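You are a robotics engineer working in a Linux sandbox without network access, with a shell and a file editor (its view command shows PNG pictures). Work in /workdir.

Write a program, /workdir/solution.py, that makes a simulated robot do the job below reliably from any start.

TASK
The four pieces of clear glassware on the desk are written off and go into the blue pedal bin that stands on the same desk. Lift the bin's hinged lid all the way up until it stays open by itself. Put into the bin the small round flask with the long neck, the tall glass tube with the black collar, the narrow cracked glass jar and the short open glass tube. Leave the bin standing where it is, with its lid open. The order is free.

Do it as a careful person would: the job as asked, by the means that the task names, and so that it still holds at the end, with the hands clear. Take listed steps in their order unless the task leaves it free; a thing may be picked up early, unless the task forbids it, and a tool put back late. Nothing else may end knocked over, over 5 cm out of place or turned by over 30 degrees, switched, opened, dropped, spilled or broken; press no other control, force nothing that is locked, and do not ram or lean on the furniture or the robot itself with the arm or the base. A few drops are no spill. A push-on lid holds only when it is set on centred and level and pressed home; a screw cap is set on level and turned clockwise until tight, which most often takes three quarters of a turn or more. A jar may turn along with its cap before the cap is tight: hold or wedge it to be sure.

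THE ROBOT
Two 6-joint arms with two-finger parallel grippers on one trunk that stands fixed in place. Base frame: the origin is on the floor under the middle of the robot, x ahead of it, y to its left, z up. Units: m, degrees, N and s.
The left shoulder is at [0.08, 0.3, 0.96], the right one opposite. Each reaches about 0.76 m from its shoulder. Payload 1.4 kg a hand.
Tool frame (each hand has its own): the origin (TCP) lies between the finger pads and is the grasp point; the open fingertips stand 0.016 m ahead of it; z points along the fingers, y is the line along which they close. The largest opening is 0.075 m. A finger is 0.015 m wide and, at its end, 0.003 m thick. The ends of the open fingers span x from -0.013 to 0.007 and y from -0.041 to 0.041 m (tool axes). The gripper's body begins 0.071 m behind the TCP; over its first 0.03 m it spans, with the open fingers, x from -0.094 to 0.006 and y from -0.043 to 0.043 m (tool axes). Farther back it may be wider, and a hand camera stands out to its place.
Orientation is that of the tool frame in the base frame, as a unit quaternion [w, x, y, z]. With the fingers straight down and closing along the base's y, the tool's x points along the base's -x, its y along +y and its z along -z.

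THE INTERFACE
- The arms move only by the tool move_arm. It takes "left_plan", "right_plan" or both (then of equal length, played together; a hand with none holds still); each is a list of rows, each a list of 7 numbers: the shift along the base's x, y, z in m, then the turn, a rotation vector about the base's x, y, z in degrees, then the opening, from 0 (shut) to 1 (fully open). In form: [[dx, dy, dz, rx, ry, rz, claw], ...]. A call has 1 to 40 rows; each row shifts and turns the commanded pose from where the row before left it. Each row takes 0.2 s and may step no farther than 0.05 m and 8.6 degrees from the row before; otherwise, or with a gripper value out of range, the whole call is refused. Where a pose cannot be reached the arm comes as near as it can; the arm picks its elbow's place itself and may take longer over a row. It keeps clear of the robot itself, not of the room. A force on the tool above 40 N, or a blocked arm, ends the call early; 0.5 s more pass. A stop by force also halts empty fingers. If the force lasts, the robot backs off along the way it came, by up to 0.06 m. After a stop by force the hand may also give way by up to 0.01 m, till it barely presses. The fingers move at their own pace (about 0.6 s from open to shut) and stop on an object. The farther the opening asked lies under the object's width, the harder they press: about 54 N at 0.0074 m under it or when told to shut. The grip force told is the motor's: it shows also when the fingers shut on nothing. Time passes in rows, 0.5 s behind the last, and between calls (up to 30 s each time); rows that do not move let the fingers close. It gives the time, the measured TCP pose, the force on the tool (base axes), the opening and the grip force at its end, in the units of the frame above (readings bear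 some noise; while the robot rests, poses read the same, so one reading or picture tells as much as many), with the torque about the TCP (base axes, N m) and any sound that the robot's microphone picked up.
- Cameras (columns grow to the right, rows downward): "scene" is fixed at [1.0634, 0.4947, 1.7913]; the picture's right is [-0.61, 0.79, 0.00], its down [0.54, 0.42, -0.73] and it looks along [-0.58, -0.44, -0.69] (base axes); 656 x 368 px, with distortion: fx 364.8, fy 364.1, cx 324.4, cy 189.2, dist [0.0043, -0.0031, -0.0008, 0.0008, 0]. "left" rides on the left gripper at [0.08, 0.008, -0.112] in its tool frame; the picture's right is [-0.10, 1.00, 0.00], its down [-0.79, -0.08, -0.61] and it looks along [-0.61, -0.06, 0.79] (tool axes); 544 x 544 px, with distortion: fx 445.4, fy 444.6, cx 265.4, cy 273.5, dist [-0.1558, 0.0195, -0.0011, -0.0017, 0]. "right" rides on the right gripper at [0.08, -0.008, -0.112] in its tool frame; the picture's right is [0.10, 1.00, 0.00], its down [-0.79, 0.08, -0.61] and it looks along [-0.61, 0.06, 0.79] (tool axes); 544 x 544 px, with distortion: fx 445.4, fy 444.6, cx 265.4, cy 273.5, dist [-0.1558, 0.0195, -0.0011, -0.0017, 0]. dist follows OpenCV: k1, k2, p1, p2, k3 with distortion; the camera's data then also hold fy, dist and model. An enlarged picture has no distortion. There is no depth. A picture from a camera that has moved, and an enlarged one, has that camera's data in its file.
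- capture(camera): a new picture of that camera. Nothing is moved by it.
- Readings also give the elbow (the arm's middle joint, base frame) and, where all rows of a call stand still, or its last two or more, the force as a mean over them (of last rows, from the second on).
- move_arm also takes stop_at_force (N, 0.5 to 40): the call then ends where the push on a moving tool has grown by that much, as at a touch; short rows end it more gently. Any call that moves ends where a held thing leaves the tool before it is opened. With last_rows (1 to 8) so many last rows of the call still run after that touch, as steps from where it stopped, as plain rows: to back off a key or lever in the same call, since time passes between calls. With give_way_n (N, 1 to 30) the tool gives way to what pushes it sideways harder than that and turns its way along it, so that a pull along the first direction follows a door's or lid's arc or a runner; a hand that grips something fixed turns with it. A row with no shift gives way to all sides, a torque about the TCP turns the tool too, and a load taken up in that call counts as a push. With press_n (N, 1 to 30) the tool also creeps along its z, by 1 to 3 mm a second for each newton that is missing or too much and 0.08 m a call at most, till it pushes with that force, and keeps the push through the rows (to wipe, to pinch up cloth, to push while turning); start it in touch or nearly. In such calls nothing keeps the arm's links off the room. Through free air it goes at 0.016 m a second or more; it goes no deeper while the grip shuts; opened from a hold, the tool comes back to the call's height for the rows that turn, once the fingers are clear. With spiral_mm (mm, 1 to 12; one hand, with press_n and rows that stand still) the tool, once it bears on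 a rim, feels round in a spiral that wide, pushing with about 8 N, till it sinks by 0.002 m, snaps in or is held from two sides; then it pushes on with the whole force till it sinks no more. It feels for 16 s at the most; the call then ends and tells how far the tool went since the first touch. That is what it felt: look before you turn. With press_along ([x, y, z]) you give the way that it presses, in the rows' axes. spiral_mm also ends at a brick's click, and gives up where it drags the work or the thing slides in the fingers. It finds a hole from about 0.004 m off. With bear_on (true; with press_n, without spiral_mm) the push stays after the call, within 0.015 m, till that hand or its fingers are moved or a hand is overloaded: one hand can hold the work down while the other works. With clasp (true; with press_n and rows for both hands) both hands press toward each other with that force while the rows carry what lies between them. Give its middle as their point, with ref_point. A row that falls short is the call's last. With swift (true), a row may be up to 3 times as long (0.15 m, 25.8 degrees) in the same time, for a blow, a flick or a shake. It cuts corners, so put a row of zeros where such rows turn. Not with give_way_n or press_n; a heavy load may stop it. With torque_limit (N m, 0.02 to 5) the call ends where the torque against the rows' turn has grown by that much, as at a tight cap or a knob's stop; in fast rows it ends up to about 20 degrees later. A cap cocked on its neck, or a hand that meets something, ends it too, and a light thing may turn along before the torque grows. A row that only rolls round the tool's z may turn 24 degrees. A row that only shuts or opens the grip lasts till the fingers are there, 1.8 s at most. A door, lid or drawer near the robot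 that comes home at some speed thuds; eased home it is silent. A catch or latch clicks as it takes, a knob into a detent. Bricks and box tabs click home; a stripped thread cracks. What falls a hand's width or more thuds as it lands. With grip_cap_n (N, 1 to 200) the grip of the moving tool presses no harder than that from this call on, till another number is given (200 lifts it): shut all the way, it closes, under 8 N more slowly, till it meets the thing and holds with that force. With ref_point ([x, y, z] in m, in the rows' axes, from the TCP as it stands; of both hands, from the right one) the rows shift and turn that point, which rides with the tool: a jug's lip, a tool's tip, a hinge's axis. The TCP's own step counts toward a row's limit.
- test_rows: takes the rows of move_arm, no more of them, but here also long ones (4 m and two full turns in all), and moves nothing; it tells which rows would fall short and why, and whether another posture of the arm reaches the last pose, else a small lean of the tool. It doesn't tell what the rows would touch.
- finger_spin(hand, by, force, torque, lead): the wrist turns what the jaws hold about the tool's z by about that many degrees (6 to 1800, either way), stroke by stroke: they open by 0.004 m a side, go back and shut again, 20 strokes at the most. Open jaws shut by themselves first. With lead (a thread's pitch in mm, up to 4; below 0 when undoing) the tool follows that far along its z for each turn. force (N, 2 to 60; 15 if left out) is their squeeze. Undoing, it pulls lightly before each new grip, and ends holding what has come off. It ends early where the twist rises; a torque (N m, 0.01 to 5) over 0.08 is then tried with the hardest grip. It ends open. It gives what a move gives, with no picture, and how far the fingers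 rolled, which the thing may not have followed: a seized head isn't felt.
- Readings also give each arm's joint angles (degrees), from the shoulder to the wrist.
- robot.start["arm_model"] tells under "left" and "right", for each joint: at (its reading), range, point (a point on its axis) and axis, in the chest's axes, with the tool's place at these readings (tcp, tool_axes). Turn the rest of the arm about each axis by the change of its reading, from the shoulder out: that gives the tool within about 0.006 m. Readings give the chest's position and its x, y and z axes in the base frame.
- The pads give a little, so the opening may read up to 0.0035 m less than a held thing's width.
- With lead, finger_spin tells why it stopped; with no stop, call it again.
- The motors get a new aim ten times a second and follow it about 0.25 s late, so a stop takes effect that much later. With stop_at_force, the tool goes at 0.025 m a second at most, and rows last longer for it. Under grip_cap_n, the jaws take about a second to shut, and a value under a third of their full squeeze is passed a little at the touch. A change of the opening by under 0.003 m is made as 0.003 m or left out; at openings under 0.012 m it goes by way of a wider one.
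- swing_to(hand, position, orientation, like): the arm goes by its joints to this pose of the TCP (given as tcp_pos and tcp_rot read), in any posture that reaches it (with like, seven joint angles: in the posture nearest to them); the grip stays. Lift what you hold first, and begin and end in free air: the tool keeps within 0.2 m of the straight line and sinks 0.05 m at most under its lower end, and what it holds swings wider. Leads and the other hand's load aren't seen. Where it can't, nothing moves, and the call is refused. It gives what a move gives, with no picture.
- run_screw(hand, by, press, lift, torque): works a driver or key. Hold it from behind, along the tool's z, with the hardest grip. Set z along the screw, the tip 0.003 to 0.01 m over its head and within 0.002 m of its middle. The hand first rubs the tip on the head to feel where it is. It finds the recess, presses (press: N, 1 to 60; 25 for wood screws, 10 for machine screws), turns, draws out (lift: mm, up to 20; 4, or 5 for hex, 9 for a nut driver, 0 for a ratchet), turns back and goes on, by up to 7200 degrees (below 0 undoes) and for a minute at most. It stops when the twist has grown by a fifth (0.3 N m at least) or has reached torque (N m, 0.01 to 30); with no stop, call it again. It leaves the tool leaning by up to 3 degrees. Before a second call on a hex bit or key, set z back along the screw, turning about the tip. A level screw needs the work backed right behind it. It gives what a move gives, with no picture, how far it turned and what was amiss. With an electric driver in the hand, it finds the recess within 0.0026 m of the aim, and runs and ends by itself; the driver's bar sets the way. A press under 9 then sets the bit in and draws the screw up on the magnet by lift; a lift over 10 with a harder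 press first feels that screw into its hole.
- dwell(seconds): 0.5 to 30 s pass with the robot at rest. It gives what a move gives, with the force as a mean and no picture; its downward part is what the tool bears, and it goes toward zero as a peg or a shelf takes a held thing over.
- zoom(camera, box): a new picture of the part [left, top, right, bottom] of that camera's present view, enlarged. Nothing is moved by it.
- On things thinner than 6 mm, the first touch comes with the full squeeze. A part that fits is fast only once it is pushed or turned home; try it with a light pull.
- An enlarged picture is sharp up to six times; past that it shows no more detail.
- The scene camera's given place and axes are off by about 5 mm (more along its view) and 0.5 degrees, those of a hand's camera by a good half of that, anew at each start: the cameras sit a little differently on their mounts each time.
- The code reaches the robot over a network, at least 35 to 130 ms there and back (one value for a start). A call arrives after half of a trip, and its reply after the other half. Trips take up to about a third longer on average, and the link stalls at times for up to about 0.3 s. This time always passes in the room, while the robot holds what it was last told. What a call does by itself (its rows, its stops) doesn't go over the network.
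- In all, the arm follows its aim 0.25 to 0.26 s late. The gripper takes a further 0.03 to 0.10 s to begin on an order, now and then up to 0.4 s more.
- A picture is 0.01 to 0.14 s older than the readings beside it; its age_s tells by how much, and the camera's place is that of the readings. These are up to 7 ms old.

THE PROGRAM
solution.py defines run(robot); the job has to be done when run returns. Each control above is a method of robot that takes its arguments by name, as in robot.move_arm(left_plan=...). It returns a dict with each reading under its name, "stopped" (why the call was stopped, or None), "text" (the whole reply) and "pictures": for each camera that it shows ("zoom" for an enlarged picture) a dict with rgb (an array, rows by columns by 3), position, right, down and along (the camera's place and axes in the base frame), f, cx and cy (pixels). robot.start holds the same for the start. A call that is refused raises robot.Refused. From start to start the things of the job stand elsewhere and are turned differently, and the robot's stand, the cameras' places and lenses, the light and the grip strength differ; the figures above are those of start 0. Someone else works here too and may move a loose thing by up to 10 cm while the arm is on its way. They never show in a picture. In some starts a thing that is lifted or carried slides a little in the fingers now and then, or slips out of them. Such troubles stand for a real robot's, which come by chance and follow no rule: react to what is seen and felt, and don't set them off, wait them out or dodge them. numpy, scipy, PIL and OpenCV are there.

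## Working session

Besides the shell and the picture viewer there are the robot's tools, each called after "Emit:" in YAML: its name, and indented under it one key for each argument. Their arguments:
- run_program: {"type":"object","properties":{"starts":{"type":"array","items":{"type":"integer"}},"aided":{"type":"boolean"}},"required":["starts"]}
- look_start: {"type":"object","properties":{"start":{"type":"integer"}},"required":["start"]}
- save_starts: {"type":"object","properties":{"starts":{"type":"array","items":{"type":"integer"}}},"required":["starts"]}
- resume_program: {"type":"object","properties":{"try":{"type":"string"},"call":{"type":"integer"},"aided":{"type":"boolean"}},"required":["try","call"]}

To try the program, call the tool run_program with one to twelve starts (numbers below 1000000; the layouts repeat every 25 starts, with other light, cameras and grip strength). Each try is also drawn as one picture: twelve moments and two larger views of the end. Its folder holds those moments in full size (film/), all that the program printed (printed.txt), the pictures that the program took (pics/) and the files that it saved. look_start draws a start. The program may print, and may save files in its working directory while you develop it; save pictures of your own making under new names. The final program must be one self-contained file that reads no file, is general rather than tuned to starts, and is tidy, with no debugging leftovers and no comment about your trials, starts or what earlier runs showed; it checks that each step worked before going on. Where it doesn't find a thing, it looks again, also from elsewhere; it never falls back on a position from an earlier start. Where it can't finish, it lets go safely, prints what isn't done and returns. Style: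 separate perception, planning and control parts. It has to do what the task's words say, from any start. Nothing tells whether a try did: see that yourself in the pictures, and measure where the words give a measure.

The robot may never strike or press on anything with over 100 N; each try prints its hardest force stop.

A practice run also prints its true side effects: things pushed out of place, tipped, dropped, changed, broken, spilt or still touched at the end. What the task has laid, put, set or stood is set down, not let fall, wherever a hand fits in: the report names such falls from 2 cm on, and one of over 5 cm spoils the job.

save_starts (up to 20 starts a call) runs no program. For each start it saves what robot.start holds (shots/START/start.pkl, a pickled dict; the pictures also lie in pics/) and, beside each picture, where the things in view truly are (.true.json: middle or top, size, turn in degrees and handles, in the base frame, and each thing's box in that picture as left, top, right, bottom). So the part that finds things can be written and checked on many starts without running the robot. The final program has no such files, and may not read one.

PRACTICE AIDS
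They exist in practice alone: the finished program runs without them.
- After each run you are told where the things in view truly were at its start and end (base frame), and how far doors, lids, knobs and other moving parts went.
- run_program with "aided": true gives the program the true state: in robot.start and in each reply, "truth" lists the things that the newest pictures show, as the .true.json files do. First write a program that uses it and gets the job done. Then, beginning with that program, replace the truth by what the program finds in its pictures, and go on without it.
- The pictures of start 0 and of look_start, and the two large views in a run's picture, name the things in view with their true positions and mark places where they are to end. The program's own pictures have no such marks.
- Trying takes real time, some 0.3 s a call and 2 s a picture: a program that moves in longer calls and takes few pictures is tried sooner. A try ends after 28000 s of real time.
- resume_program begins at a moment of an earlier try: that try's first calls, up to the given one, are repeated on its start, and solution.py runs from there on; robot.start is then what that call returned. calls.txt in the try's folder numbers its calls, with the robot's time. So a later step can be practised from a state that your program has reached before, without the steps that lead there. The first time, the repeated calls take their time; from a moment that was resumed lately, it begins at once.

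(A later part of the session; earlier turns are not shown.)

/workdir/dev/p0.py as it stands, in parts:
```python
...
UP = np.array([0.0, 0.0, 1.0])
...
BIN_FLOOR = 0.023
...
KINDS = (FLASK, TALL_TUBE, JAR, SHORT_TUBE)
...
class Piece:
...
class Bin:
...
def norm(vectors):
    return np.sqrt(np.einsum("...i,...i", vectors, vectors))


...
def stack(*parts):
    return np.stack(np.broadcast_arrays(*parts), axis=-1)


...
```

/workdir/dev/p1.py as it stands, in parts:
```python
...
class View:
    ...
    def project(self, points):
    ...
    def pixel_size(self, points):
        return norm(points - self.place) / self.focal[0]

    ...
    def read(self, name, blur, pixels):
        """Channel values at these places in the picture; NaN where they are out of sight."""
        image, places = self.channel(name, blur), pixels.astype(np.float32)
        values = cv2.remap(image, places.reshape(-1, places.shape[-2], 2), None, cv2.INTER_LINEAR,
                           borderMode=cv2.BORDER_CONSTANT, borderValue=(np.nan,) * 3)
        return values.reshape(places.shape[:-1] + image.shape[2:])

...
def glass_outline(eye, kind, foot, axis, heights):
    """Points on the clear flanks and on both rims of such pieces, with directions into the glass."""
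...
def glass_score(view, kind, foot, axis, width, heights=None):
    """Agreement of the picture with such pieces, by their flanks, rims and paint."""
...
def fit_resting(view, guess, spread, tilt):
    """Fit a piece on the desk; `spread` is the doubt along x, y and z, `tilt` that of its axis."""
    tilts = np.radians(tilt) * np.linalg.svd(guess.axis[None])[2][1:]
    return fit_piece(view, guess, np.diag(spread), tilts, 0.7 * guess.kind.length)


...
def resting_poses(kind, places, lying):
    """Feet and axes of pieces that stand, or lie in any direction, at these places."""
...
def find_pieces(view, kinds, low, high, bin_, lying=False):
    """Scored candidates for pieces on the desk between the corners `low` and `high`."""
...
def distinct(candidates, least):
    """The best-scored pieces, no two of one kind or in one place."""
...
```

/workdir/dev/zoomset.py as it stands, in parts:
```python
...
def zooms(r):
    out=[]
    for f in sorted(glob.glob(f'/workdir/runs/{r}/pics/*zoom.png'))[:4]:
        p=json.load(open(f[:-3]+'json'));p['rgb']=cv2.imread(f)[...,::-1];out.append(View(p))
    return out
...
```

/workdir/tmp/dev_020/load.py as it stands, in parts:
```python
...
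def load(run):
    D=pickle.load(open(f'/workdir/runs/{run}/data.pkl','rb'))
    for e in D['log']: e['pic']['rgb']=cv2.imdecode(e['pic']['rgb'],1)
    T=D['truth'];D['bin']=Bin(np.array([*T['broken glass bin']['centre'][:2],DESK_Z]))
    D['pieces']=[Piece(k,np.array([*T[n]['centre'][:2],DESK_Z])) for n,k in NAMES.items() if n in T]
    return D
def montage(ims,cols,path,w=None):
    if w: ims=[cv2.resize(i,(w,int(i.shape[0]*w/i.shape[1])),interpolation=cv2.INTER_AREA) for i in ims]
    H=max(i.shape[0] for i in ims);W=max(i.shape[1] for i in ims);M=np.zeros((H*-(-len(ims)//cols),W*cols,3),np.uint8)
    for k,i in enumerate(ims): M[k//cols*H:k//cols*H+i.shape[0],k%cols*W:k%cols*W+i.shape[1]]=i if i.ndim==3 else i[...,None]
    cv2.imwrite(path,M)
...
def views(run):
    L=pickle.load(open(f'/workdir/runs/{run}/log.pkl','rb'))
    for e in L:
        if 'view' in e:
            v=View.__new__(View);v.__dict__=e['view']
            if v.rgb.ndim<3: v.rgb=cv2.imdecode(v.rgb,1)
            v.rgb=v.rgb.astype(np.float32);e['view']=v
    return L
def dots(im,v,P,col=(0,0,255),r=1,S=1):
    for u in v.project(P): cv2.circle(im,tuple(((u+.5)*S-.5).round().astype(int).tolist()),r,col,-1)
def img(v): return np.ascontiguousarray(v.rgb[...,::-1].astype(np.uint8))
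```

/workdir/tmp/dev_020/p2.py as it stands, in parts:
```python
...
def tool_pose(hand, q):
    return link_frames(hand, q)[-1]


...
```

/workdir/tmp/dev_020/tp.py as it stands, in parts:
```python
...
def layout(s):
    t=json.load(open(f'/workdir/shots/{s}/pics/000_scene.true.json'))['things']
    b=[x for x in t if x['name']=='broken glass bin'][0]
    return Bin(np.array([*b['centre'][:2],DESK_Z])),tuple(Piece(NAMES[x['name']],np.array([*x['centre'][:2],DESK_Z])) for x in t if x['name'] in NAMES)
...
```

View /workdir/tmp/a.png

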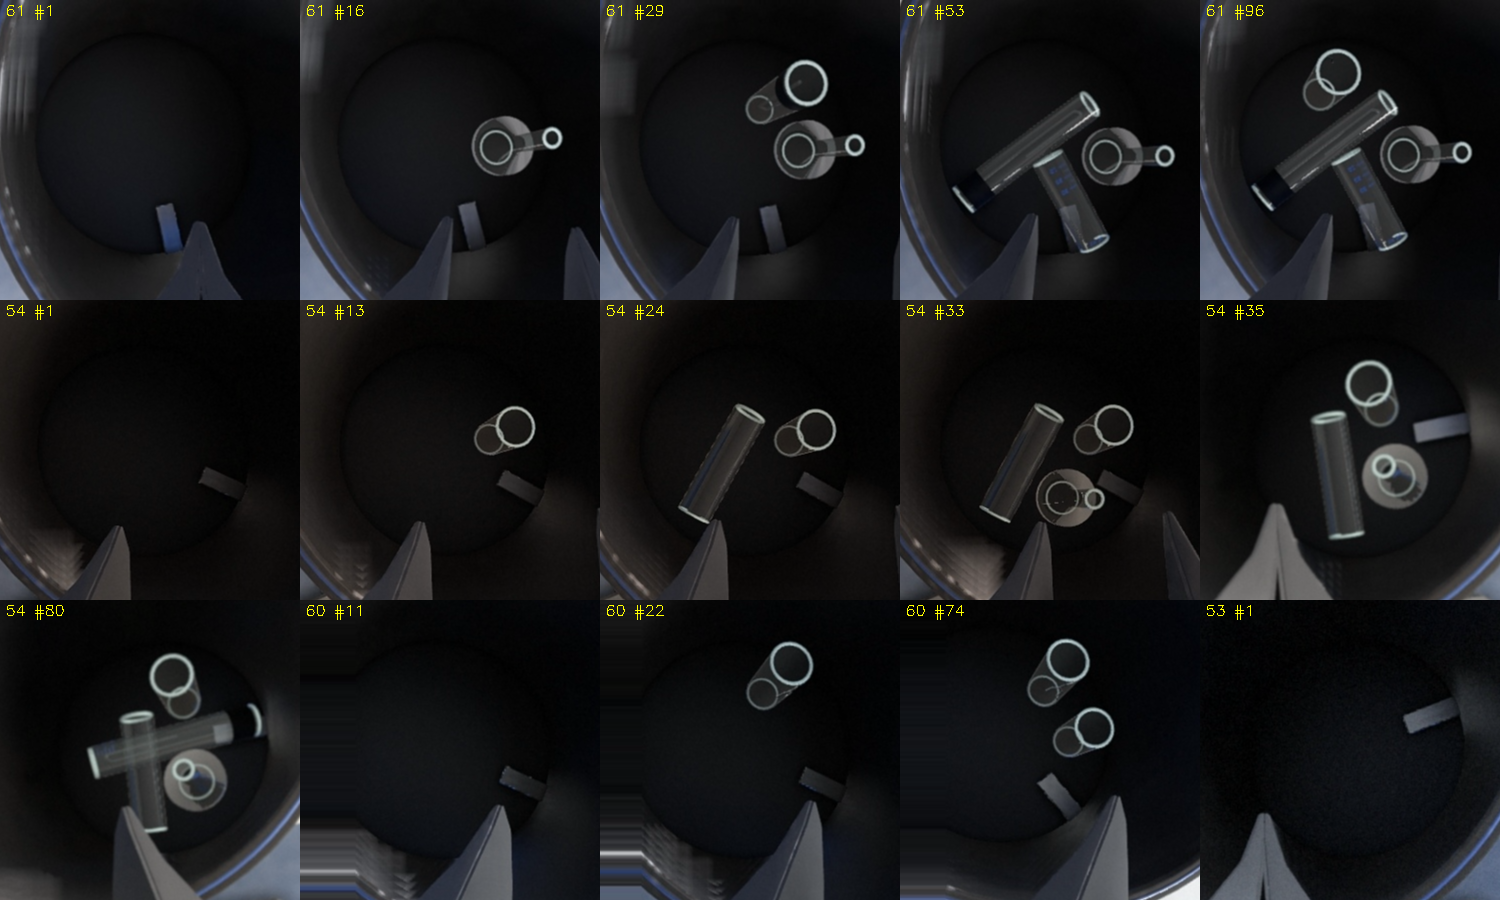

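```bash
cd /workdir && cat > dev/t.py <<'E'
exec(open('/workdir/dev/load.py').read())
for r in ('020_start61','020_start54','020_start60','020_start53','019_start0','019_start10'):
    try: M=pickle.load(open(f'runs/{r}/moves.pkl','rb'))
    except Exception as e: print(r,'none');continue
    n=0
    for m in M:
        a=m['aims'][-1]
        d=(tool_pose(m['hand'],m['read'])[0]-tool_pose(m['hand'],a)[0])*1e3
        if norm(d)>32: 
            n+=1
            if n>2: break
        if a[2]<33: print(r[-2:],m['call'],m['hand'][0],'L' if m['load'] else ' ','aim',a.round(0),'read-aim',(m['read']-a).round(1),d.round())
E
OPENBLAS_NUM_THREADS=1 python3 dev/t.py | cut -c1-150 | head -70
```

```text
61 53 r L aim [14. 35. 21. 78. 11. 99.] read-aim [-0.3 -0.1  0.4  0.6  0.5 -0.4] [-1. -4. -3.]
61 55 r L aim [14. 36. 21. 66. 20. 64.] read-aim [-0.   1.6 -3.3  2.6 -0.1  0.2] [-2. -0. -2.]
61 56 r L aim [13. 47. 26. 68. 22. 58.] read-aim [-0.  -0.1  0.5  0.4 -0.1  0.1] [-2. -0. -3.]
61 57 r L aim [13. 49. 26. 67. 22. 58.] read-aim [ 0.   1.8 -3.   2.4 -0.1  0.2] [-1. -0. -4.]
61 58 r L aim [14. 51. 27. 67. 23. 56.] read-aim [-0.2  1.3 -0.9  1.  -0.2  0.2] [-0. -1. -9.]
61 59 r L aim [15. 53. 27. 66. 24. 54.] read-aim [-0.1  0.2 -0.2  1.  -0.3  0.3] [-3. -1. -3.]
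61 60 r L aim [16. 55. 26. 65. 26. 52.] read-aim [-0.3  0.3 -0.2  0.7 -0.6  0.5] [-1. -2. -3.]
61 61 r L aim [16. 56. 28. 64. 27. 53.] read-aim [-0.3 -0.1 -0.4  0.9 -0.7 -0.4] [-2. -2.  2.]
61 62 r L aim [16. 58. 29. 63. 27. 55.] read-aim [-0.1  0.2  0.8 -0.1 -0.5 -0.7] [-2. -1. -7.]
61 63 r L aim [16. 59. 31. 62. 28. 58.] read-aim [ 0.   0.6 -1.4  1.2 -0.3 -0.4] [-1.  1.  1.]
61 71 r   aim [14. 38. 17. 68. 20. 64.] read-aim [-0.1  0.4 -1.1  0.4 -0.1 -0.4] [-0. -1.  2.]
61 90 r L aim [ 17.  34.  20.  69. -26. -70.] read-aim [-0.1 -0.8  2.6 -0.7  0.3  0.6] [ 0. -2. -7.]
61 92 r L aim [ 17.  36.  21.  69. -28. -76.] read-aim [ 0.1 -0.   1.1  0.2  0.1  0.8] [-1.  1. -8.]
61 93 r L aim [ 17.  46.  27.  69. -31. -68.] read-aim [-0.2  0.1  0.5  0.3  0.4 -0.2] [-0. -3. -5.]
61 94 r L aim [ 17.  48.  28.  69. -32. -66.] read-aim [-0.1  0.3 -0.2  0.7  0.5  0. ] [-1. -3. -3.]
61 95 r L aim [ 17.  50.  28.  69. -32. -65.] read-aim [ 0.1 -0.9  1.2  0.1  0.3 -0.2] [-3. -1.  1.]
61 96 r L aim [ 17.  52.  29.  68. -33. -63.] read-aim [ 0.2 -0.5  0.4  0.5  0.3 -0.2] [-3. -0.  1.]
61 97 r L aim [ 16.  54.  29.  66. -33. -60.] read-aim [-0.   0.1 -0.   0.7  0.3 -0.3] [-2. -2. -2.]
61 98 r L aim [ 15.  55.  30.  64. -34. -58.] read-aim [ 0.1  0.9 -2.8  2.2  0.4 -0.4] [-1. -1.  3.]
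61 99 r L aim [ 15.  57.  31.  63. -33. -57.] read-aim [-0.   0.1 -0.4  0.6 -0.1  0.1] [-1. -0.  1.]
61 109 r   aim [ 17.  35.  23.  69. -28. -76.] read-aim [-0.  -0.6  1.  -0.5 -0.3  0.5] [-1.  0.  0.]
61 153 r L aim [  17.   38.   21.   76.  -10. -111.] read-aim [-0.1 -0.4  0.   1.  -0.2  0.5] [-4. -2. -1.]
61 155 r L aim [ 13.  38.  20.  75.   6. 102.] read-aim [-0.4  1.1 -2.4  1.8 -0.2 -0.5] [-1. -3. -1.]
61 156 r L aim [14. 51. 21. 73. 11. 83.] read-aim [-0.1  1.6 -4.3  2.9 -0.1  0.4] [-2. -1.  4.]
61 157 r L aim [14. 54. 21. 74. 11. 83.] read-aim [ 0.   0.7 -0.7  1.1  0.2 -0.4] [-2. -1. -5.]
61 158 r L aim [13. 56. 21. 75. 10. 87.] read-aim [ 0.1  0.4 -0.6  0.9  0.3 -0.6] [-2. -1. -2.]
61 159 r L aim [13. 58. 23. 77.  7. 95.] read-aim [ 0.1  1.6 -3.3  2.3  0.4 -0.6] [-2. -1. -1.]
61 160 r L aim [ 13.  60.  25.  79.   6. 100.] read-aim [ 0.   0.9 -1.   0.8  0.6 -0.6] [-1. -2. -4.]
61 161 r L aim [ 13.  61.  26.  79.   7. 102.] read-aim [-0.1  0.5 -0.3  0.7 -0.1 -0.3] [-2. -1. -4.]
61 162 r L aim [ 13.  62.  27.  78.   8. 101.] read-aim [-0.2  1.5 -2.9  2.  -0.3 -0. ] [-1. -1. -1.]
61 163 r L aim [14. 63. 28. 76. 12. 98.] read-aim [-0.3  1.1 -2.8  2.1 -0.8  0.2] [-1. -1.  3.]
61 164 r L aim [14. 62. 31. 76. 14. 94.] read-aim [-0.2  1.5 -2.9  1.6 -0.3  0.3] [ 2. -1. -0.]
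61 169 r   aim [ 13.  39.  18.  76.   5. 102.] read-aim [ 0.1  1.3 -1.3  0.8  0.4 -0.4] [ 2. -0. -7.]
61 245 r L aim [ 16.  36.  20.  71. -32. -80.] read-aim [-0.4  0.6 -1.2  1.3  0.2  0.4] [-0. -4. -2.]
61 247 r L aim [ 16.  47.  26.  71. -37. -69.] read-aim [-0.2  0.2  0.   0.5  0.4 -0.2] [-0. -3. -3.]
61 248 r L aim [ 16.  49.  27.  71. -38. -67.] read-aim [-0.2 -1.1  1.9 -0.8  0.3 -0.2] [-0. -3.  0.]
61 249 r L aim [ 16.  51.  28.  72. -39. -64.] read-aim [-0.  -0.2  0.5 -0.   0.7 -0.3] [ 0. -2. -2.]
61 250 r L aim [ 16.  53.  28.  71. -40. -61.] read-aim [ 0.  -0.4  0.5 -0.1  0.5 -0. ] [-1. -1.  0.]
61 251 r L aim [ 15.  54.  29.  70. -40. -58.] read-aim [ 0.1 -0.4  1.2 -0.2  0.5 -0.4] [-2. -1. -3.]
61 252 r L aim [ 15.  56.  30.  68. -41. -55.] read-aim [ 0.  -0.2 -0.6  0.8  0.3 -0.6] [-1. -1.  4.]
61 253 r L aim [ 15.  57.  32.  65. -40. -53.] read-aim [-0.  -0.1 -0.2  0.6 -0.3 -0.4] [-2.  0.  1.]
61 264 r   aim [ 16.  37.  19.  72. -32. -80.] read-aim [-0.1  0.3 -2.2  0.9 -0.8  0.2] [-3.  1.  8.]
54 31 r   aim [ 42.  51.  29. -14. -11.   8.] read-aim [-1.  -1.7  0.9 -1.1  1.2 -0.3] [  5. -17.  18.]
54 38 l   aim [-41.  31.  32.  76. -24.  52.] read-aim [ 0.2  0.1 -0.1 -0.1  0.5 -0.4] [ 1. -0. -1.]
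54 40 l   aim [-38.  39.  30.  81. -17. 114.] read-aim [-0.2 -0.2  1.1 -0.5 -0.3 -0. ] [-0. -1. -4.]
54 54 l L aim [ -26.   35.   30.   68.   -9. -110.] read-aim [-0.2 -0.6  1.4 -0.1 -0.2  0.4] [-3. -1. -3.]
54 56 l L aim [-32.  36.  21.  80.   8. 115.] read-aim [-0.3 -0.5  2.1 -0.5 -0.2 -0.7] [-1. -2. -7.]
54 57 l L aim [-29.  53.  21.  63.  21.  68.] read-aim [-0.2 -0.3  0.7  0.4 -0.3  0.3] [-3.  0. -3.]
54 58 l L aim [-28.  55.  20.  61.  22.  62.] read-aim [-0.1 -1.   2.6 -0.6 -0.1  0.4] [-2.  1. -5.]
54 59 l L aim [-27.  57.  20.  59.  23.  56.] read-aim [-0.  -0.9  3.  -1.  -0.1  0.1] [-2.  1. -8.]
54 60 l L aim [-26.  59.  20.  58.  24.  51.] read-aim [-0.2  0.2 -1.1  1.1 -0.2  0.5] [-2. -0.  2.]
54 61 l L aim [-25.  62.  21.  57.  25.  52.] read-aim [-0.3 -1.6  3.6 -1.4 -0.2 -0.4] [-4. -1. -3.]
54 62 l L aim [-25.  64.  21.  57.  25.  58.] read-aim [-0.1  0.8 -1.6  1.5 -0.2 -0.4] [-2.  0. -2.]
54 63 l L aim [-26.  65.  24.  58.  24.  68.] read-aim [ 0.1  0.3 -0.3  0.7  0.1 -0.4] [-2.  2. -3.]
54 64 l L aim [-26.  64.  29.  62.  22.  81.] read-aim [ 0.3  0.2 -0.5  0.4  0.4 -0.7] [0. 2. 0.]
54 65 l L aim [-26.  64.  32.  59.  23.  81.] read-aim [ 0.3  0.  -1.1  0.8  0.2 -0.3] [1. 2. 5.]
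54 73 l   aim [-32.  36.  24.  80.   7. 115.] read-aim [ 0.2  0.2  1.4 -0.8  0.1 -0.4] [ 4. -0. -8.]
54 92 l L aim [ -27.   37.   20.   75.  -12. -113.] read-aim [-0.1 -2.3  4.3 -1.9  0.1  0.2] [-3.  0. -1.]
54 94 l L aim [ -27.   37.   20.   75.  -12. -113.] read-aim [-0.3 -0.3  1.3 -0.1 -0.3  0.1] [-1. -1. -6.]
54 95 l L aim [ -27.   50.   23.   77.  -17. -108.] read-aim [-0.1 -2.3  4.3 -1.7  0.5 -0.3] [-4. -1.  0.]
54 96 l L aim [ -27.   52.   22.   77.  -17. -107.] read-aim [-0.1 -1.1  2.9 -1.   0.4 -0.3] [-3. -1. -5.]
54 97 l L aim [ -26.   55.   23.   77.  -17. -110.] read-aim [-0.2 -2.2  3.2 -1.3 -0.2  0.6] [-4.  0.  5.]
54 98 l L aim [ -25.   57.   24.   76.  -15. -112.] read-aim [-0.2 -1.6  2.2 -0.8 -0.   0.6] [-3. -1.  4.]
54 99 l L aim [ -24.   59.   25.   76.  -15. -113.] read-aim [-0.1 -1.9  4.3 -1.8 -0.1  0.2] [-4.  0. -3.]
54 100 l L aim [ -24.   60.   26.   75.  -15. -112.] read-aim [-0.1 -1.7  3.1 -1.2  0.  -0.2] [-3.  0.  1.]
54 101 l L aim [ -24.   61.   28.   74.  -14. -113.] read-aim [-0.2 -0.9  1.1 -0.1 -0.   0.2] [-3. -1.  3.]
54 102 l L aim [ -24.   62.   30.   73.  -14. -112.] read-aim [-0.2 -1.4  2.8 -1.2 -0.1 -0.3] [-3. -1. -1.]
54 103 l L aim [ -24.   62.   33.   71.  -14. -112.] read-aim [-0.  -1.   2.3 -0.7  0.1 -0.1] [-4.  1. -2.]
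54 111 l   aim [ -28.   37.   21.   75.  -12. -113.] read-aim [ 0.2 -0.3  2.2 -0.9  0.1  0.4] [ 2.  1. -8.]
54 128 l L aim [-55.  71.  26.  46. -51. -45.] read-aim [-0.2 -0.6  1.7 -0.5  0.6 -0.6] [-3. -1. -4.]Exception ignored on flushing sys.stdout:
BrokenPipeError: [Errno 32] Broken pipe
```

```bash
cd /workdir && cat > dev/t2.py <<'E'
exec(open('/workdir/dev/load.py').read())
def find(view,kinds,bin_,lying):
    pitch = 0.008 if lying else 0.005
    x,y=np.meshgrid(*2*[np.arange(-.1,.1,pitch)]);places=stack(x.ravel(),y.ravel(),0.);places=bin_.floor+places[norm(places)<.1]
    found=[]
    for kind in kinds:
        feet, axes = resting_poses(kind, places, lying)
        width = 0.8 * pitch / view.pixel_size(places.mean(0))
        scores = np.concatenate([glass_score(view, kind, feet[i:i + 4000], axes[i:i + 4000], width) for i in range(0, len(feet), 4000)])
        for _ in range(4 if lying else 3):
            guess = Piece(kind, feet[scores.argmax()], axes[scores.argmax()])
            found.append(fit_resting(view, guess, (pitch, pitch, 0.003), 5.0 if lying else 0.5))
            scores[norm(feet - guess.foot) < 0.025] = -1.0
    return found
ims=[]
for r,ii in (('020_start61',(1,29,53,96)),('020_start54',(24,33,35,80)),('020_start60',(22,74))):
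    L=views(r)
    for i in ii:
        e=L[i];v=e['view'];b=Bin(e['foot']);t=time.time();c=find(v,KINDS,b,False)+find(v,KINDS,b,True)
        print(r,i,'%.1fs'%(time.time()-t),[(p.kind.name[:2]+('' if p.upright else '_'),round(float(s),2)) for p,s in sorted(c,key=lambda x:-x[1])[:9]])
        im=img(v)
        for k,p in distinct(c,.5).items():
            fl,rm=glass_outline(v.place,k,p.foot,p.axis,np.linspace(.04,.97,20)*k.length);col=[(0,0,255),(0,255,0),(255,128,0),(0,255,255)][KINDS.index(k)]
            dots(im,v,fl[0],col,1);dots(im,v,rm[0],col,1)
        c=v.project(e['foot']+BIN_FLOOR*UP).astype(int)
        ims.append(cv2.getRectSubPix(im,(300,300),(float(c[0]),float(c[1]))))
montage(ims,5,'tmp/a.png')
E
OPENBLAS_NUM_THREADS=1 python3 dev/t2.py
```

```text
020_start61 1 9.3s [('fl_', 0.14), ('fl_', 0.02), ('ta_', -0.04), ('sh_', -0.04), ('cr_', -0.06), ('ta_', -0.06), ('ta_', -0.06), ('ta', -0.07), ('sh', -0.08)]
020_start61 29 7.1s [('ta', 1.18), ('fl', 0.83), ('sh', 0.68), ('cr', 0.43), ('sh', 0.37), ('sh_', 0.34), ('sh_', 0.34), ('sh_', 0.3), ('cr_', 0.28)]
020_start61 53 7.4s [('ta_', 0.92), ('ta_', 0.92), ('fl', 0.84), ('sh_', 0.73), ('sh_', 0.73), ('ta_', 0.72), ('cr_', 0.34), ('sh', 0.33), ('fl_', 0.32)]
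020_start61 96 6.5s [('ta_', 0.88), ('fl', 0.82), ('cr', 0.72), ('ta_', 0.69), ('sh', 0.69), ('sh_', 0.68), ('sh_', 0.68), ('ta', 0.63), ('sh', 0.48)]
020_start54 24 6.6s [('sh', 1.19), ('cr', 1.17), ('cr_', 1.0), ('cr_', 1.0), ('cr_', 0.9), ('ta', 0.55), ('cr', 0.52), ('sh_', 0.5), ('ta', 0.47)]
020_start54 33 6.6s [('cr', 1.19), ('sh', 1.19), ('cr_', 1.07), ('cr_', 1.06), ('cr_', 1.03), ('fl', 0.87), ('cr', 0.64), ('sh', 0.63), ('ta', 0.62)]
020_start54 35 6.7s [('cr_', 0.69), ('cr_', 0.68), ('cr_', 0.68), ('sh', 0.62), ('cr', 0.61), ('ta', 0.59), ('sh', 0.58), ('cr', 0.56), ('fl', 0.54)]
020_start54 80 7.0s [('ta_', 0.78), ('sh', 0.66), ('cr', 0.66), ('sh', 0.64), ('cr', 0.64), ('ta', 0.6), ('fl', 0.6), ('ta_', 0.47), ('cr_', 0.38)]
020_start60 22 7.9s [('cr', 0.79), ('sh', 0.57), ('ta', 0.55), ('sh', 0.49), ('ta', 0.35), ('ta_', 0.16), ('fl_', 0.15), ('sh_', 0.12), ('sh_', 0.06)]
020_start60 74 7.7s [('cr', 1.04), ('sh', 1.04), ('cr', 1.0), ('sh', 0.73), ('ta', 0.68), ('ta', 0.35), ('ta_', 0.19), ('sh_', 0.17), ('cr_', 0.17)]
```

View /workdir/tmp/a.png

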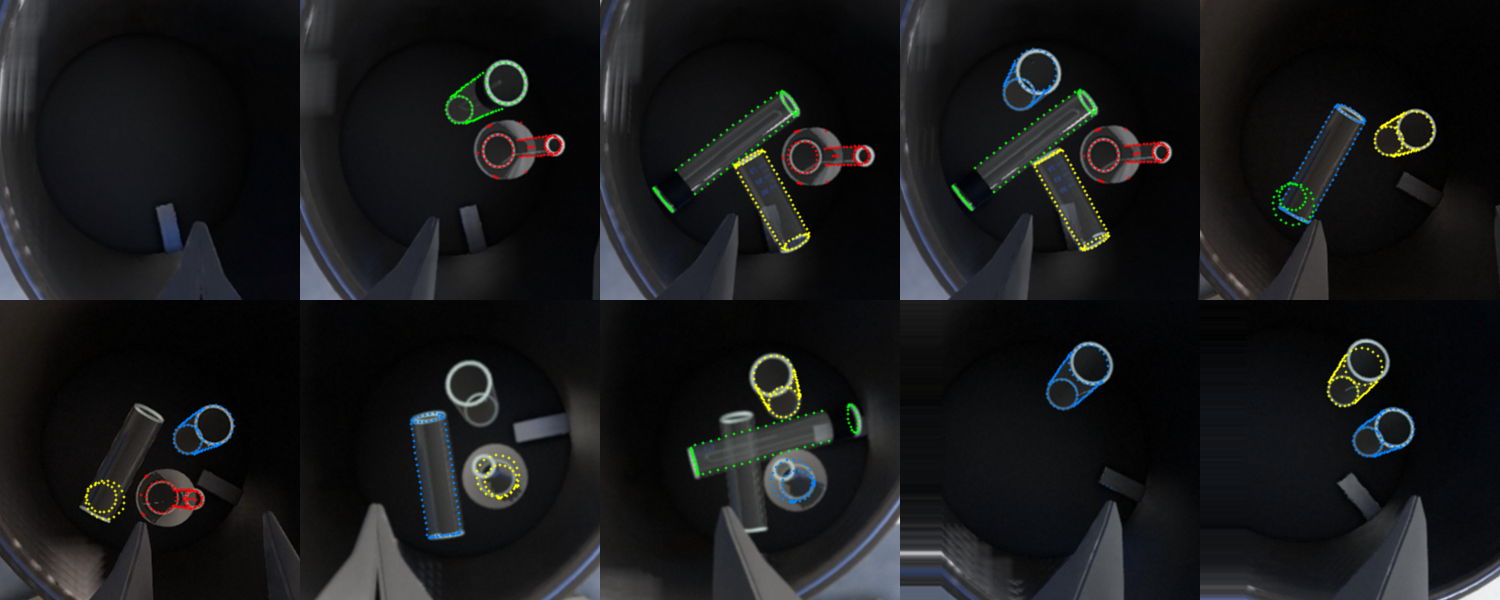

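```bash
cd /workdir && cat > dev/t.py <<'E'
exec(open('/workdir/dev/load.py').read())
for r in ('020_start60','020_start53'):
    M=pickle.load(open(f'runs/{r}/moves.pkl','rb'))
    n=0
    for m in M:
        a=m['aims'][-1]
        d=(tool_pose(m['hand'],m['read'])[0]-tool_pose(m['hand'],a)[0])*1e3
        if norm(d)>32: 
            n+=1
            if n>2: break
        if a[2]<27 or norm(d)>12: print(r[-2:],m['call'],m['hand'][0],'L' if m['load'] else ' ','aim',a.round(0),'d',(m['read']-a).round(1)[1:4],d.round(),'min2 %.0f'%m['aims'][:,2].min())
E
OPENBLAS_NUM_THREADS=1 python3 dev/t.py | cut -c1-150 | head -70; grep -n "reach" runs/020_start53/calls.txt | head -5 | cut -c1-300
```

```text
60 27 r   aim [ 10.  52.  85. -69. -29.  98.] d [1.  0.3 0.6] [  3.  -3. -15.] min2 85
60 28 r   aim [ 15.  35.  73. -34. -25.  68.] d [1.6 0.7 1. ] [ 10.  -4. -26.] min2 73
60 64 l   aim [-36.  35.  27.  71. -20.  54.] d [ 0.1 -1.   0.6] [-1.  1.  3.] min2 27
60 66 l   aim [-35.  46.  22.  70. -14. 106.] d [-0.1 -0.7  0.3] [-2. -0.  4.] min2 22
60 83 l L aim [-23.  57.  20.  39. -22. -41.] d [ 1.3 -3.7  2.3] [-2.  0.  4.] min2 20
60 84 l L aim [-23.  59.  21.  40. -23. -42.] d [0.4 1.2 0.3] [ -1.   1. -14.] min2 21
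60 85 l L aim [-23.  60.  20.  40. -24. -41.] d [ 0.4  1.9 -0.1] [ -1.   1. -18.] min2 20
60 86 l L aim [-23.  62.  20.  41. -25. -41.] d [-0.5  1.1 -0. ] [-2.  0. -2.] min2 20
60 87 l L aim [-24.  64.  20.  41. -26. -42.] d [-0.2  0.3  0.7] [-2.  2. -3.] min2 20
60 88 l L aim [-24.  65.  21.  40. -27. -42.] d [-0.1  1.2  0.5] [-2.  2. -9.] min2 21
60 89 l L aim [-23.  67.  20.  41. -27. -43.] d [ 0.   1.9 -0.5] [ -2.   0. -12.] min2 20
60 90 l L aim [-23.  69.  20.  44. -25. -46.] d [-1.   1.9 -0.8] [-2. -1.  0.] min2 20
60 91 l L aim [-23.  66.  25.  41. -25. -45.] d [ 1.5 -3.2  2.3] [-1. -1.  0.] min2 25
60 93 l L aim [-23.  66.  25.  42. -26. -45.] d [ 0.5 -1.4  0.9] [-1. -3.  1.] min2 25
60 97 l   aim [-35.  46.  22.  72. -16. 106.] d [-1.1  1.3 -1.2] [-2. -2.  6.] min2 22
60 111 l L aim [-2. 57. 52. 23. -4. -8.] d [ 0.9  1.1 -0.2] [ -5.   1. -17.] min2 52
60 115 l L aim [-23.  60.  20.  39. -24. -41.] d [-0.   0.5  0.8] [-2.  1. -6.] min2 20
60 116 l L aim [-23.  61.  21.  40. -25. -41.] d [ 2.  -5.3  3.4] [-2.  0.  5.] min2 21
60 117 l L aim [-24.  63.  21.  40. -26. -41.] d [ 0.8 -0.1  0.6] [ -1.  -0. -10.] min2 21
60 118 l L aim [-24.  65.  20.  40. -27. -40.] d [-0.2  0.5  0.3] [-1.  1. -2.] min2 20
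60 119 l L aim [-24.  66.  21.  39. -27. -41.] d [ 1.9 -6.   1.9] [ 4.  1. 16.] min2 21
60 120 l L aim [-23.  67.  21.  40. -27. -42.] d [ 1.4 -7.8  0.4] [10. -3. 39.] min2 21
60 124 l L aim [-24.  59.  20.  39. -25. -42.] d [ 0.3 -0.3  0.5] [-1. -0. -3.] min2 20
60 125 l L aim [-24.  61.  22.  39. -26. -41.] d [ 1.1 -2.6  2. ] [-1.  1. -1.] min2 22
60 126 l L aim [-24.  62.  22.  40. -27. -41.] d [ 1.7 -3.4  2.3] [-1. -0. -2.] min2 22
60 127 l L aim [-24.  64.  22.  40. -29. -41.] d [ 0.1 -1.7  1. ] [0. 1. 9.] min2 22
60 128 l L aim [-24.  65.  22.  39. -30. -42.] d [ 0.5 -4.3  0.7] [ 4.  0. 24.] min2 22
60 129 l L aim [-26.  32.  27.  58.  -7. -56.] d [ 2.3 -2.3  1.6] [  5.  -0. -11.] min2 22
60 132 l L aim [-24.  58.  20.  37. -25. -38.] d [ 1.6 -3.3  2.8] [-2.  1. -4.] min2 20
60 133 l L aim [-24.  60.  22.  37. -26. -38.] d [ 0.8 -2.2  2. ] [-2.  0.  0.] min2 22
60 134 l L aim [-24.  61.  22.  37. -27. -38.] d [ 1.5 -2.2  1.8] [-1. -1. -7.] min2 22
60 135 l L aim [-24.  63.  23.  38. -27. -38.] d [ 1.1 -3.1  2. ] [-1. -0.  4.] min2 23
60 136 l L aim [-24.  65.  23.  37. -28. -39.] d [ 0.4 -2.4 -0.8] [ 5. -1. 16.] min2 23
60 137 l L aim [-27.  37.  21.  59. -10. -61.] d [ 1.6 -2.2  1.5] [ 2.  1. -6.] min2 21
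60 140 l L aim [-24.  58.  21.  36. -27. -38.] d [ 1.5 -2.7  2.3] [-1. -0. -6.] min2 21
60 141 l L aim [-24.  59.  23.  36. -28. -38.] d [ 1.6 -2.8  2.6] [-1.  1. -6.] min2 23
60 142 l L aim [-24.  61.  23.  37. -30. -37.] d [0.2 0.5 0.4] [-1.  1. -7.] min2 23
60 143 l L aim [-24.  62.  22.  38. -31. -37.] d [ 0.9 -2.3  1.4] [-0.  0.  2.] min2 21
60 144 l L aim [-24.  64.  23.  37. -31. -38.] d [ 0.9 -3.5  1. ] [ 2. -0. 12.] min2 23
60 145 l L aim [-26.  36.  22.  59. -10. -59.] d [ 0.5 -0.4  0.5] [ 1.  1. -4.] min2 22
60 151 l L aim [-1. 55. 74. -6. -0. -5.] d [-0.9 -0.5  0.1] [ 4. -2. 13.] min2 74
60 169 l L aim [-0. 58. 49. 23.  1. -4.] d [ 1.1  0.8 -0.1] [ -4.  -2. -17.] min2 49
60 173 l L aim [-26.  33.  29.  54.  -8. -57.] d [ 2.4 -2.9  2.7] [  1.  -4. -12.] min2 27
60 174 l L aim [-24.  59.  20.  39. -26. -40.] d [ 0.9 -0.8  1.3] [-1.  1. -8.] min2 20
60 175 l L aim [-24.  61.  22.  39. -27. -40.] d [ 1.6 -2.4  2.3] [-1.  2. -8.] min2 22
60 176 l L aim [-24.  62.  22.  40. -28. -40.] d [ 2.6 -5.5  3.5] [-1.  1. -2.] min2 22
60 177 l L aim [-24.  64.  22.  40. -28. -41.] d [ 2.4 -6.3  2.9] [2. 1. 9.] min2 22
60 178 l L aim [-24.  65.  22.  39. -28. -42.] d [ 1.2 -6.1  2.3] [ 3.  1. 24.] min2 22
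60 179 l L aim [-26.  35.  26.  56.  -8. -57.] d [ 10.3 -19.3  10.7] [  3.  -1. -11.] min2 22
60 181 l L aim [-26.  36.  24.  57. -11. -62.] d [  8.8 -15.3   8.5] [ -1.  -8. -16.] min2 10
60 182 l L aim [-24.  58.  21.  38. -26. -39.] d [-9.8 -8.2 15.3] [-75. -33. 112.] min2 21
53 28 r   aim [ 12.  19.  96. -38. -25.  70.] d [1.3 0.8 0.7] [  7.  -4. -21.] min2 96
53 31 r   aim [ 38.  48.  31.  -9. -11.   5.] d [-0.4 -1.3 -0.1] [  6. -16.  16.] min2 31
53 38 r   aim [22. 37. 27. 74. -9. 74.] d [-0.4 -0.2  0.2] [-0. -5.  4.] min2 27
53 40 r   aim [  43.   47.   22.   83.   19. -112.] d [-1.3  2.8 -1.7] [ 1. -1. -1.] min2 22
53 54 r L aim [ -4.  21. 125. -39.   4.   0.] d [1.  0.9 0. ] [ -5.   0. -15.] min2 125
53 56 r L aim [27. 36. 20. 58. 19. 51.] d [-3.1  6.1 -2.6] [-1. -5. -3.] min2 20
53 58 r L aim [27. 35. 20. 60. 21. 52.] d [-2.4  6.1 -2.5] [  1.  -2. -10.] min2 20
53 59 r L aim [27. 54. 20. 49. 26. 46.] d [-0.7  2.1 -0.1] [-2. -2. -7.] min2 20
53 60 r L aim [28. 56. 20. 50. 27. 44.] d [ 0.  -0.3  0.8] [-1. -3. -1.] min2 20
53 61 r L aim [28. 58. 21. 50. 27. 42.] d [-0.1  2.3 -0.4] [ -1.  -3. -13.] min2 21
53 62 r L aim [29. 60. 20. 50. 28. 40.] d [-0.  -0.3  0.8] [-1. -4. -0.] min2 20
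53 63 r L aim [30. 61. 20. 49. 30. 39.] d [-0.1  0.6  0.6] [-1. -3. -4.] min2 20
53 64 r L aim [30. 63. 20. 48. 31. 39.] d [ 0.3 -1.1  1.2] [-1. -3.  0.] min2 20
53 65 r L aim [31. 65. 20. 48. 33. 40.] d [ 1.2 -1.3  1.4] [-1. -2. -9.] min2 20
53 66 r L aim [31. 67. 20. 49. 36. 43.] d [0.2 0.8 0.4] [-2. -3. -8.] min2 20
53 67 r L aim [31. 68. 22. 52. 37. 49.] d [ 3.  -3.9  2.9] [ -4.   0. -14.] min2 20
53 68 r L aim [31. 67. 22. 52. 37. 51.] d [ 1.6 -3.1  2.2] [-2.  0. -2.] min2 22
53 69 r L aim [31. 65. 26. 50. 36. 51.] d [ 3.3 -6.4  4.3] [-2.  0. -3.] min2 26
53 73 r   aim [27. 32. 26. 56. 20. 51.] d [ 1.8 -2.7  0.5] [ 4.  3. -0.] min2 19
```

```bash
cd /workdir && cat dev/search.py dev/zoomset.py; ls -la tmp/*.pkl
```

```text
exec(open('/workdir/dev/zoomset.py').read())
for r in sorted(x.split('/')[-2] for x in glob.glob('/workdir/runs/0[12]*/pics') if x.split('/')[-2][:3] in('015','019','020'))[int(sys.argv[1])::2]:
    b,ps=layout(int(r.split('start')[1])%25);found=[];t0=time.time()
    for i,v in enumerate(zooms(r)):
        for y in (-.48,-.24,0,.24) if r[:3]=='015' else [(-.48,-.24,0,.24)[i]]:
            found+=find_pieces(v,KINDS,b.foot+[-.15,y-.01,0],b.foot+[.25,y+.25,0],b)
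    true={p.kind:p for p in ps};near=lambda p:min(ps,key=lambda t:norm(t.foot-p.foot))
    ok=[max([s for p,s in found if p.kind is k and norm(p.foot-true[k].foot)<.025],default=0) for k in KINDS]
    conf=[max([s for p,s in found if p.kind is not k and norm(p.foot-true[k].foot)<.035],default=0) for k in KINDS]
    print(r,np.round(ok,2),'as other',np.round(conf,2),'false %.2f'%max([s for p,s in found if norm(p.foot-near(p).foot)>.035],default=0),'%.0fs'%(time.time()-t0))
exec(open('/workdir/dev/ds.py').read())
def zooms(r):
    out=[]
    for f in sorted(glob.glob(f'/workdir/runs/{r}/pics/*zoom.png'))[:4]:
        p=json.load(open(f[:-3]+'json'));p['rgb']=cv2.imread(f)[...,::-1];out.append(View(p))
    return out
def entry(r,v,p,sc): return dict(run=r,view={**v.__dict__,'channels':{},'rgb':v.rgb.astype(np.uint8)},kind=p.kind.name,guess=(p.foot,p.axis),fit=(p.foot,p.axis),score=sc,held=False)
def label(r,vs):
    b,ps=layout(int(r.split('start')[1])%25);out=[]
    for v in vs:
        for p in ps:
            line=np.linspace(p.middle,v.place,60)
            if v.shows(p.at(np.array([0,p.kind.length]))).all() and bin_gap(line,b).min()>.015:
                f,sc=max((fit_resting(v,p,(.012,.012,.005),.5) for _ in range(2)),key=lambda x:x[1]);out.append(entry(r,v,f,sc));out[-1]['off']=norm(f.foot-p.foot)
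    return out
-rw-r--r-- 1 agent agent      1034 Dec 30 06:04 tmp/C.pkl
-rw-r--r-- 1 agent agent 324550656 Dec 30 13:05 tmp/D.pkl
-rw-r--r-- 1 agent agent 276015900 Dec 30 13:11 tmp/D2.pkl
-rw-r--r-- 1 agent agent   1138202 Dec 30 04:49 tmp/F.pkl
-rw-r--r-- 1 agent agent    608401 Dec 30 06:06 tmp/G.pkl
-rw-r--r-- 1 agent agent     32356 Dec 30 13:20 tmp/R0.pkl
-rw-r--r-- 1 agent agent     31930 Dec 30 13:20 tmp/R1.pkl
-rw-r--r-- 1 agent agent 140671377 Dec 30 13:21 tmp/Z.pkl
```

```bash
cd /workdir && cat > dev/t.py <<'E'
exec(open('/workdir/dev/zoomset.py').read())
ims=[];allf={}
for r in sorted(x.split('/')[-2] for x in glob.glob('/workdir/runs/0[12]*/pics') if x.split('/')[-2][:3] in('015','019','020'))[int(sys.argv[1])::2]:
    b,ps=layout(int(r.split('start')[1])%25);found=[];t0=time.time()
    for i,v in enumerate(zooms(r)):
        for y in (-.48,-.24,0,.24) if r[:3]=='015' else [(-.48,-.24,0,.24)[i]]:
            found+=[(p,s,v) for p,s in find_pieces(v,KINDS,b.foot+[-.15,y-.01,0],b.foot+[.25,y+.25,0],b)]
    near=lambda p:min(ps,key=lambda t:norm(t.foot-p.foot))
    allf[r]=[(p.kind.name,p.foot,s) for p,s,v in found]
    for p,s,v in sorted([f for f in found if norm(f[0].foot-near(f[0]).foot)>.035],key=lambda f:-f[1])[:2]:
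        im=img(v);fl,rm=glass_outline(v.place,p.kind,p.foot,p.axis,np.linspace(.04,.97,8)*p.kind.length);dots(im,v,fl[0]);dots(im,v,rm[0])
        c=v.project(p.middle);S=.22/v.pixel_size(p.middle);im=cv2.resize(cv2.getRectSubPix(im,(int(S),int(S)),tuple(map(float,c))),(220,220));cv2.putText(im,'%s %s %.2f d%d'%(r[-2:],p.kind.name[:2],s,1e3*norm(p.foot-near(p).foot)),(3,14),0,.5,(0,0,255));ims.append(im)
montage(ims,6,f'tmp/a{sys.argv[1]}.png');pickle.dump(allf,open(f'tmp/S{sys.argv[1]}.pkl','wb'))
E
export OPENBLAS_NUM_THREADS=1; python3 dev/t.py 0 & python3 dev/t.py 1; wait; python3 -c "
import cv2,numpy as np;cv2.imwrite('tmp/a.png',np.vstack([cv2.imread(f'tmp/a{i}.png') for i in (0,1)]))"
```

```text
(no output)
```

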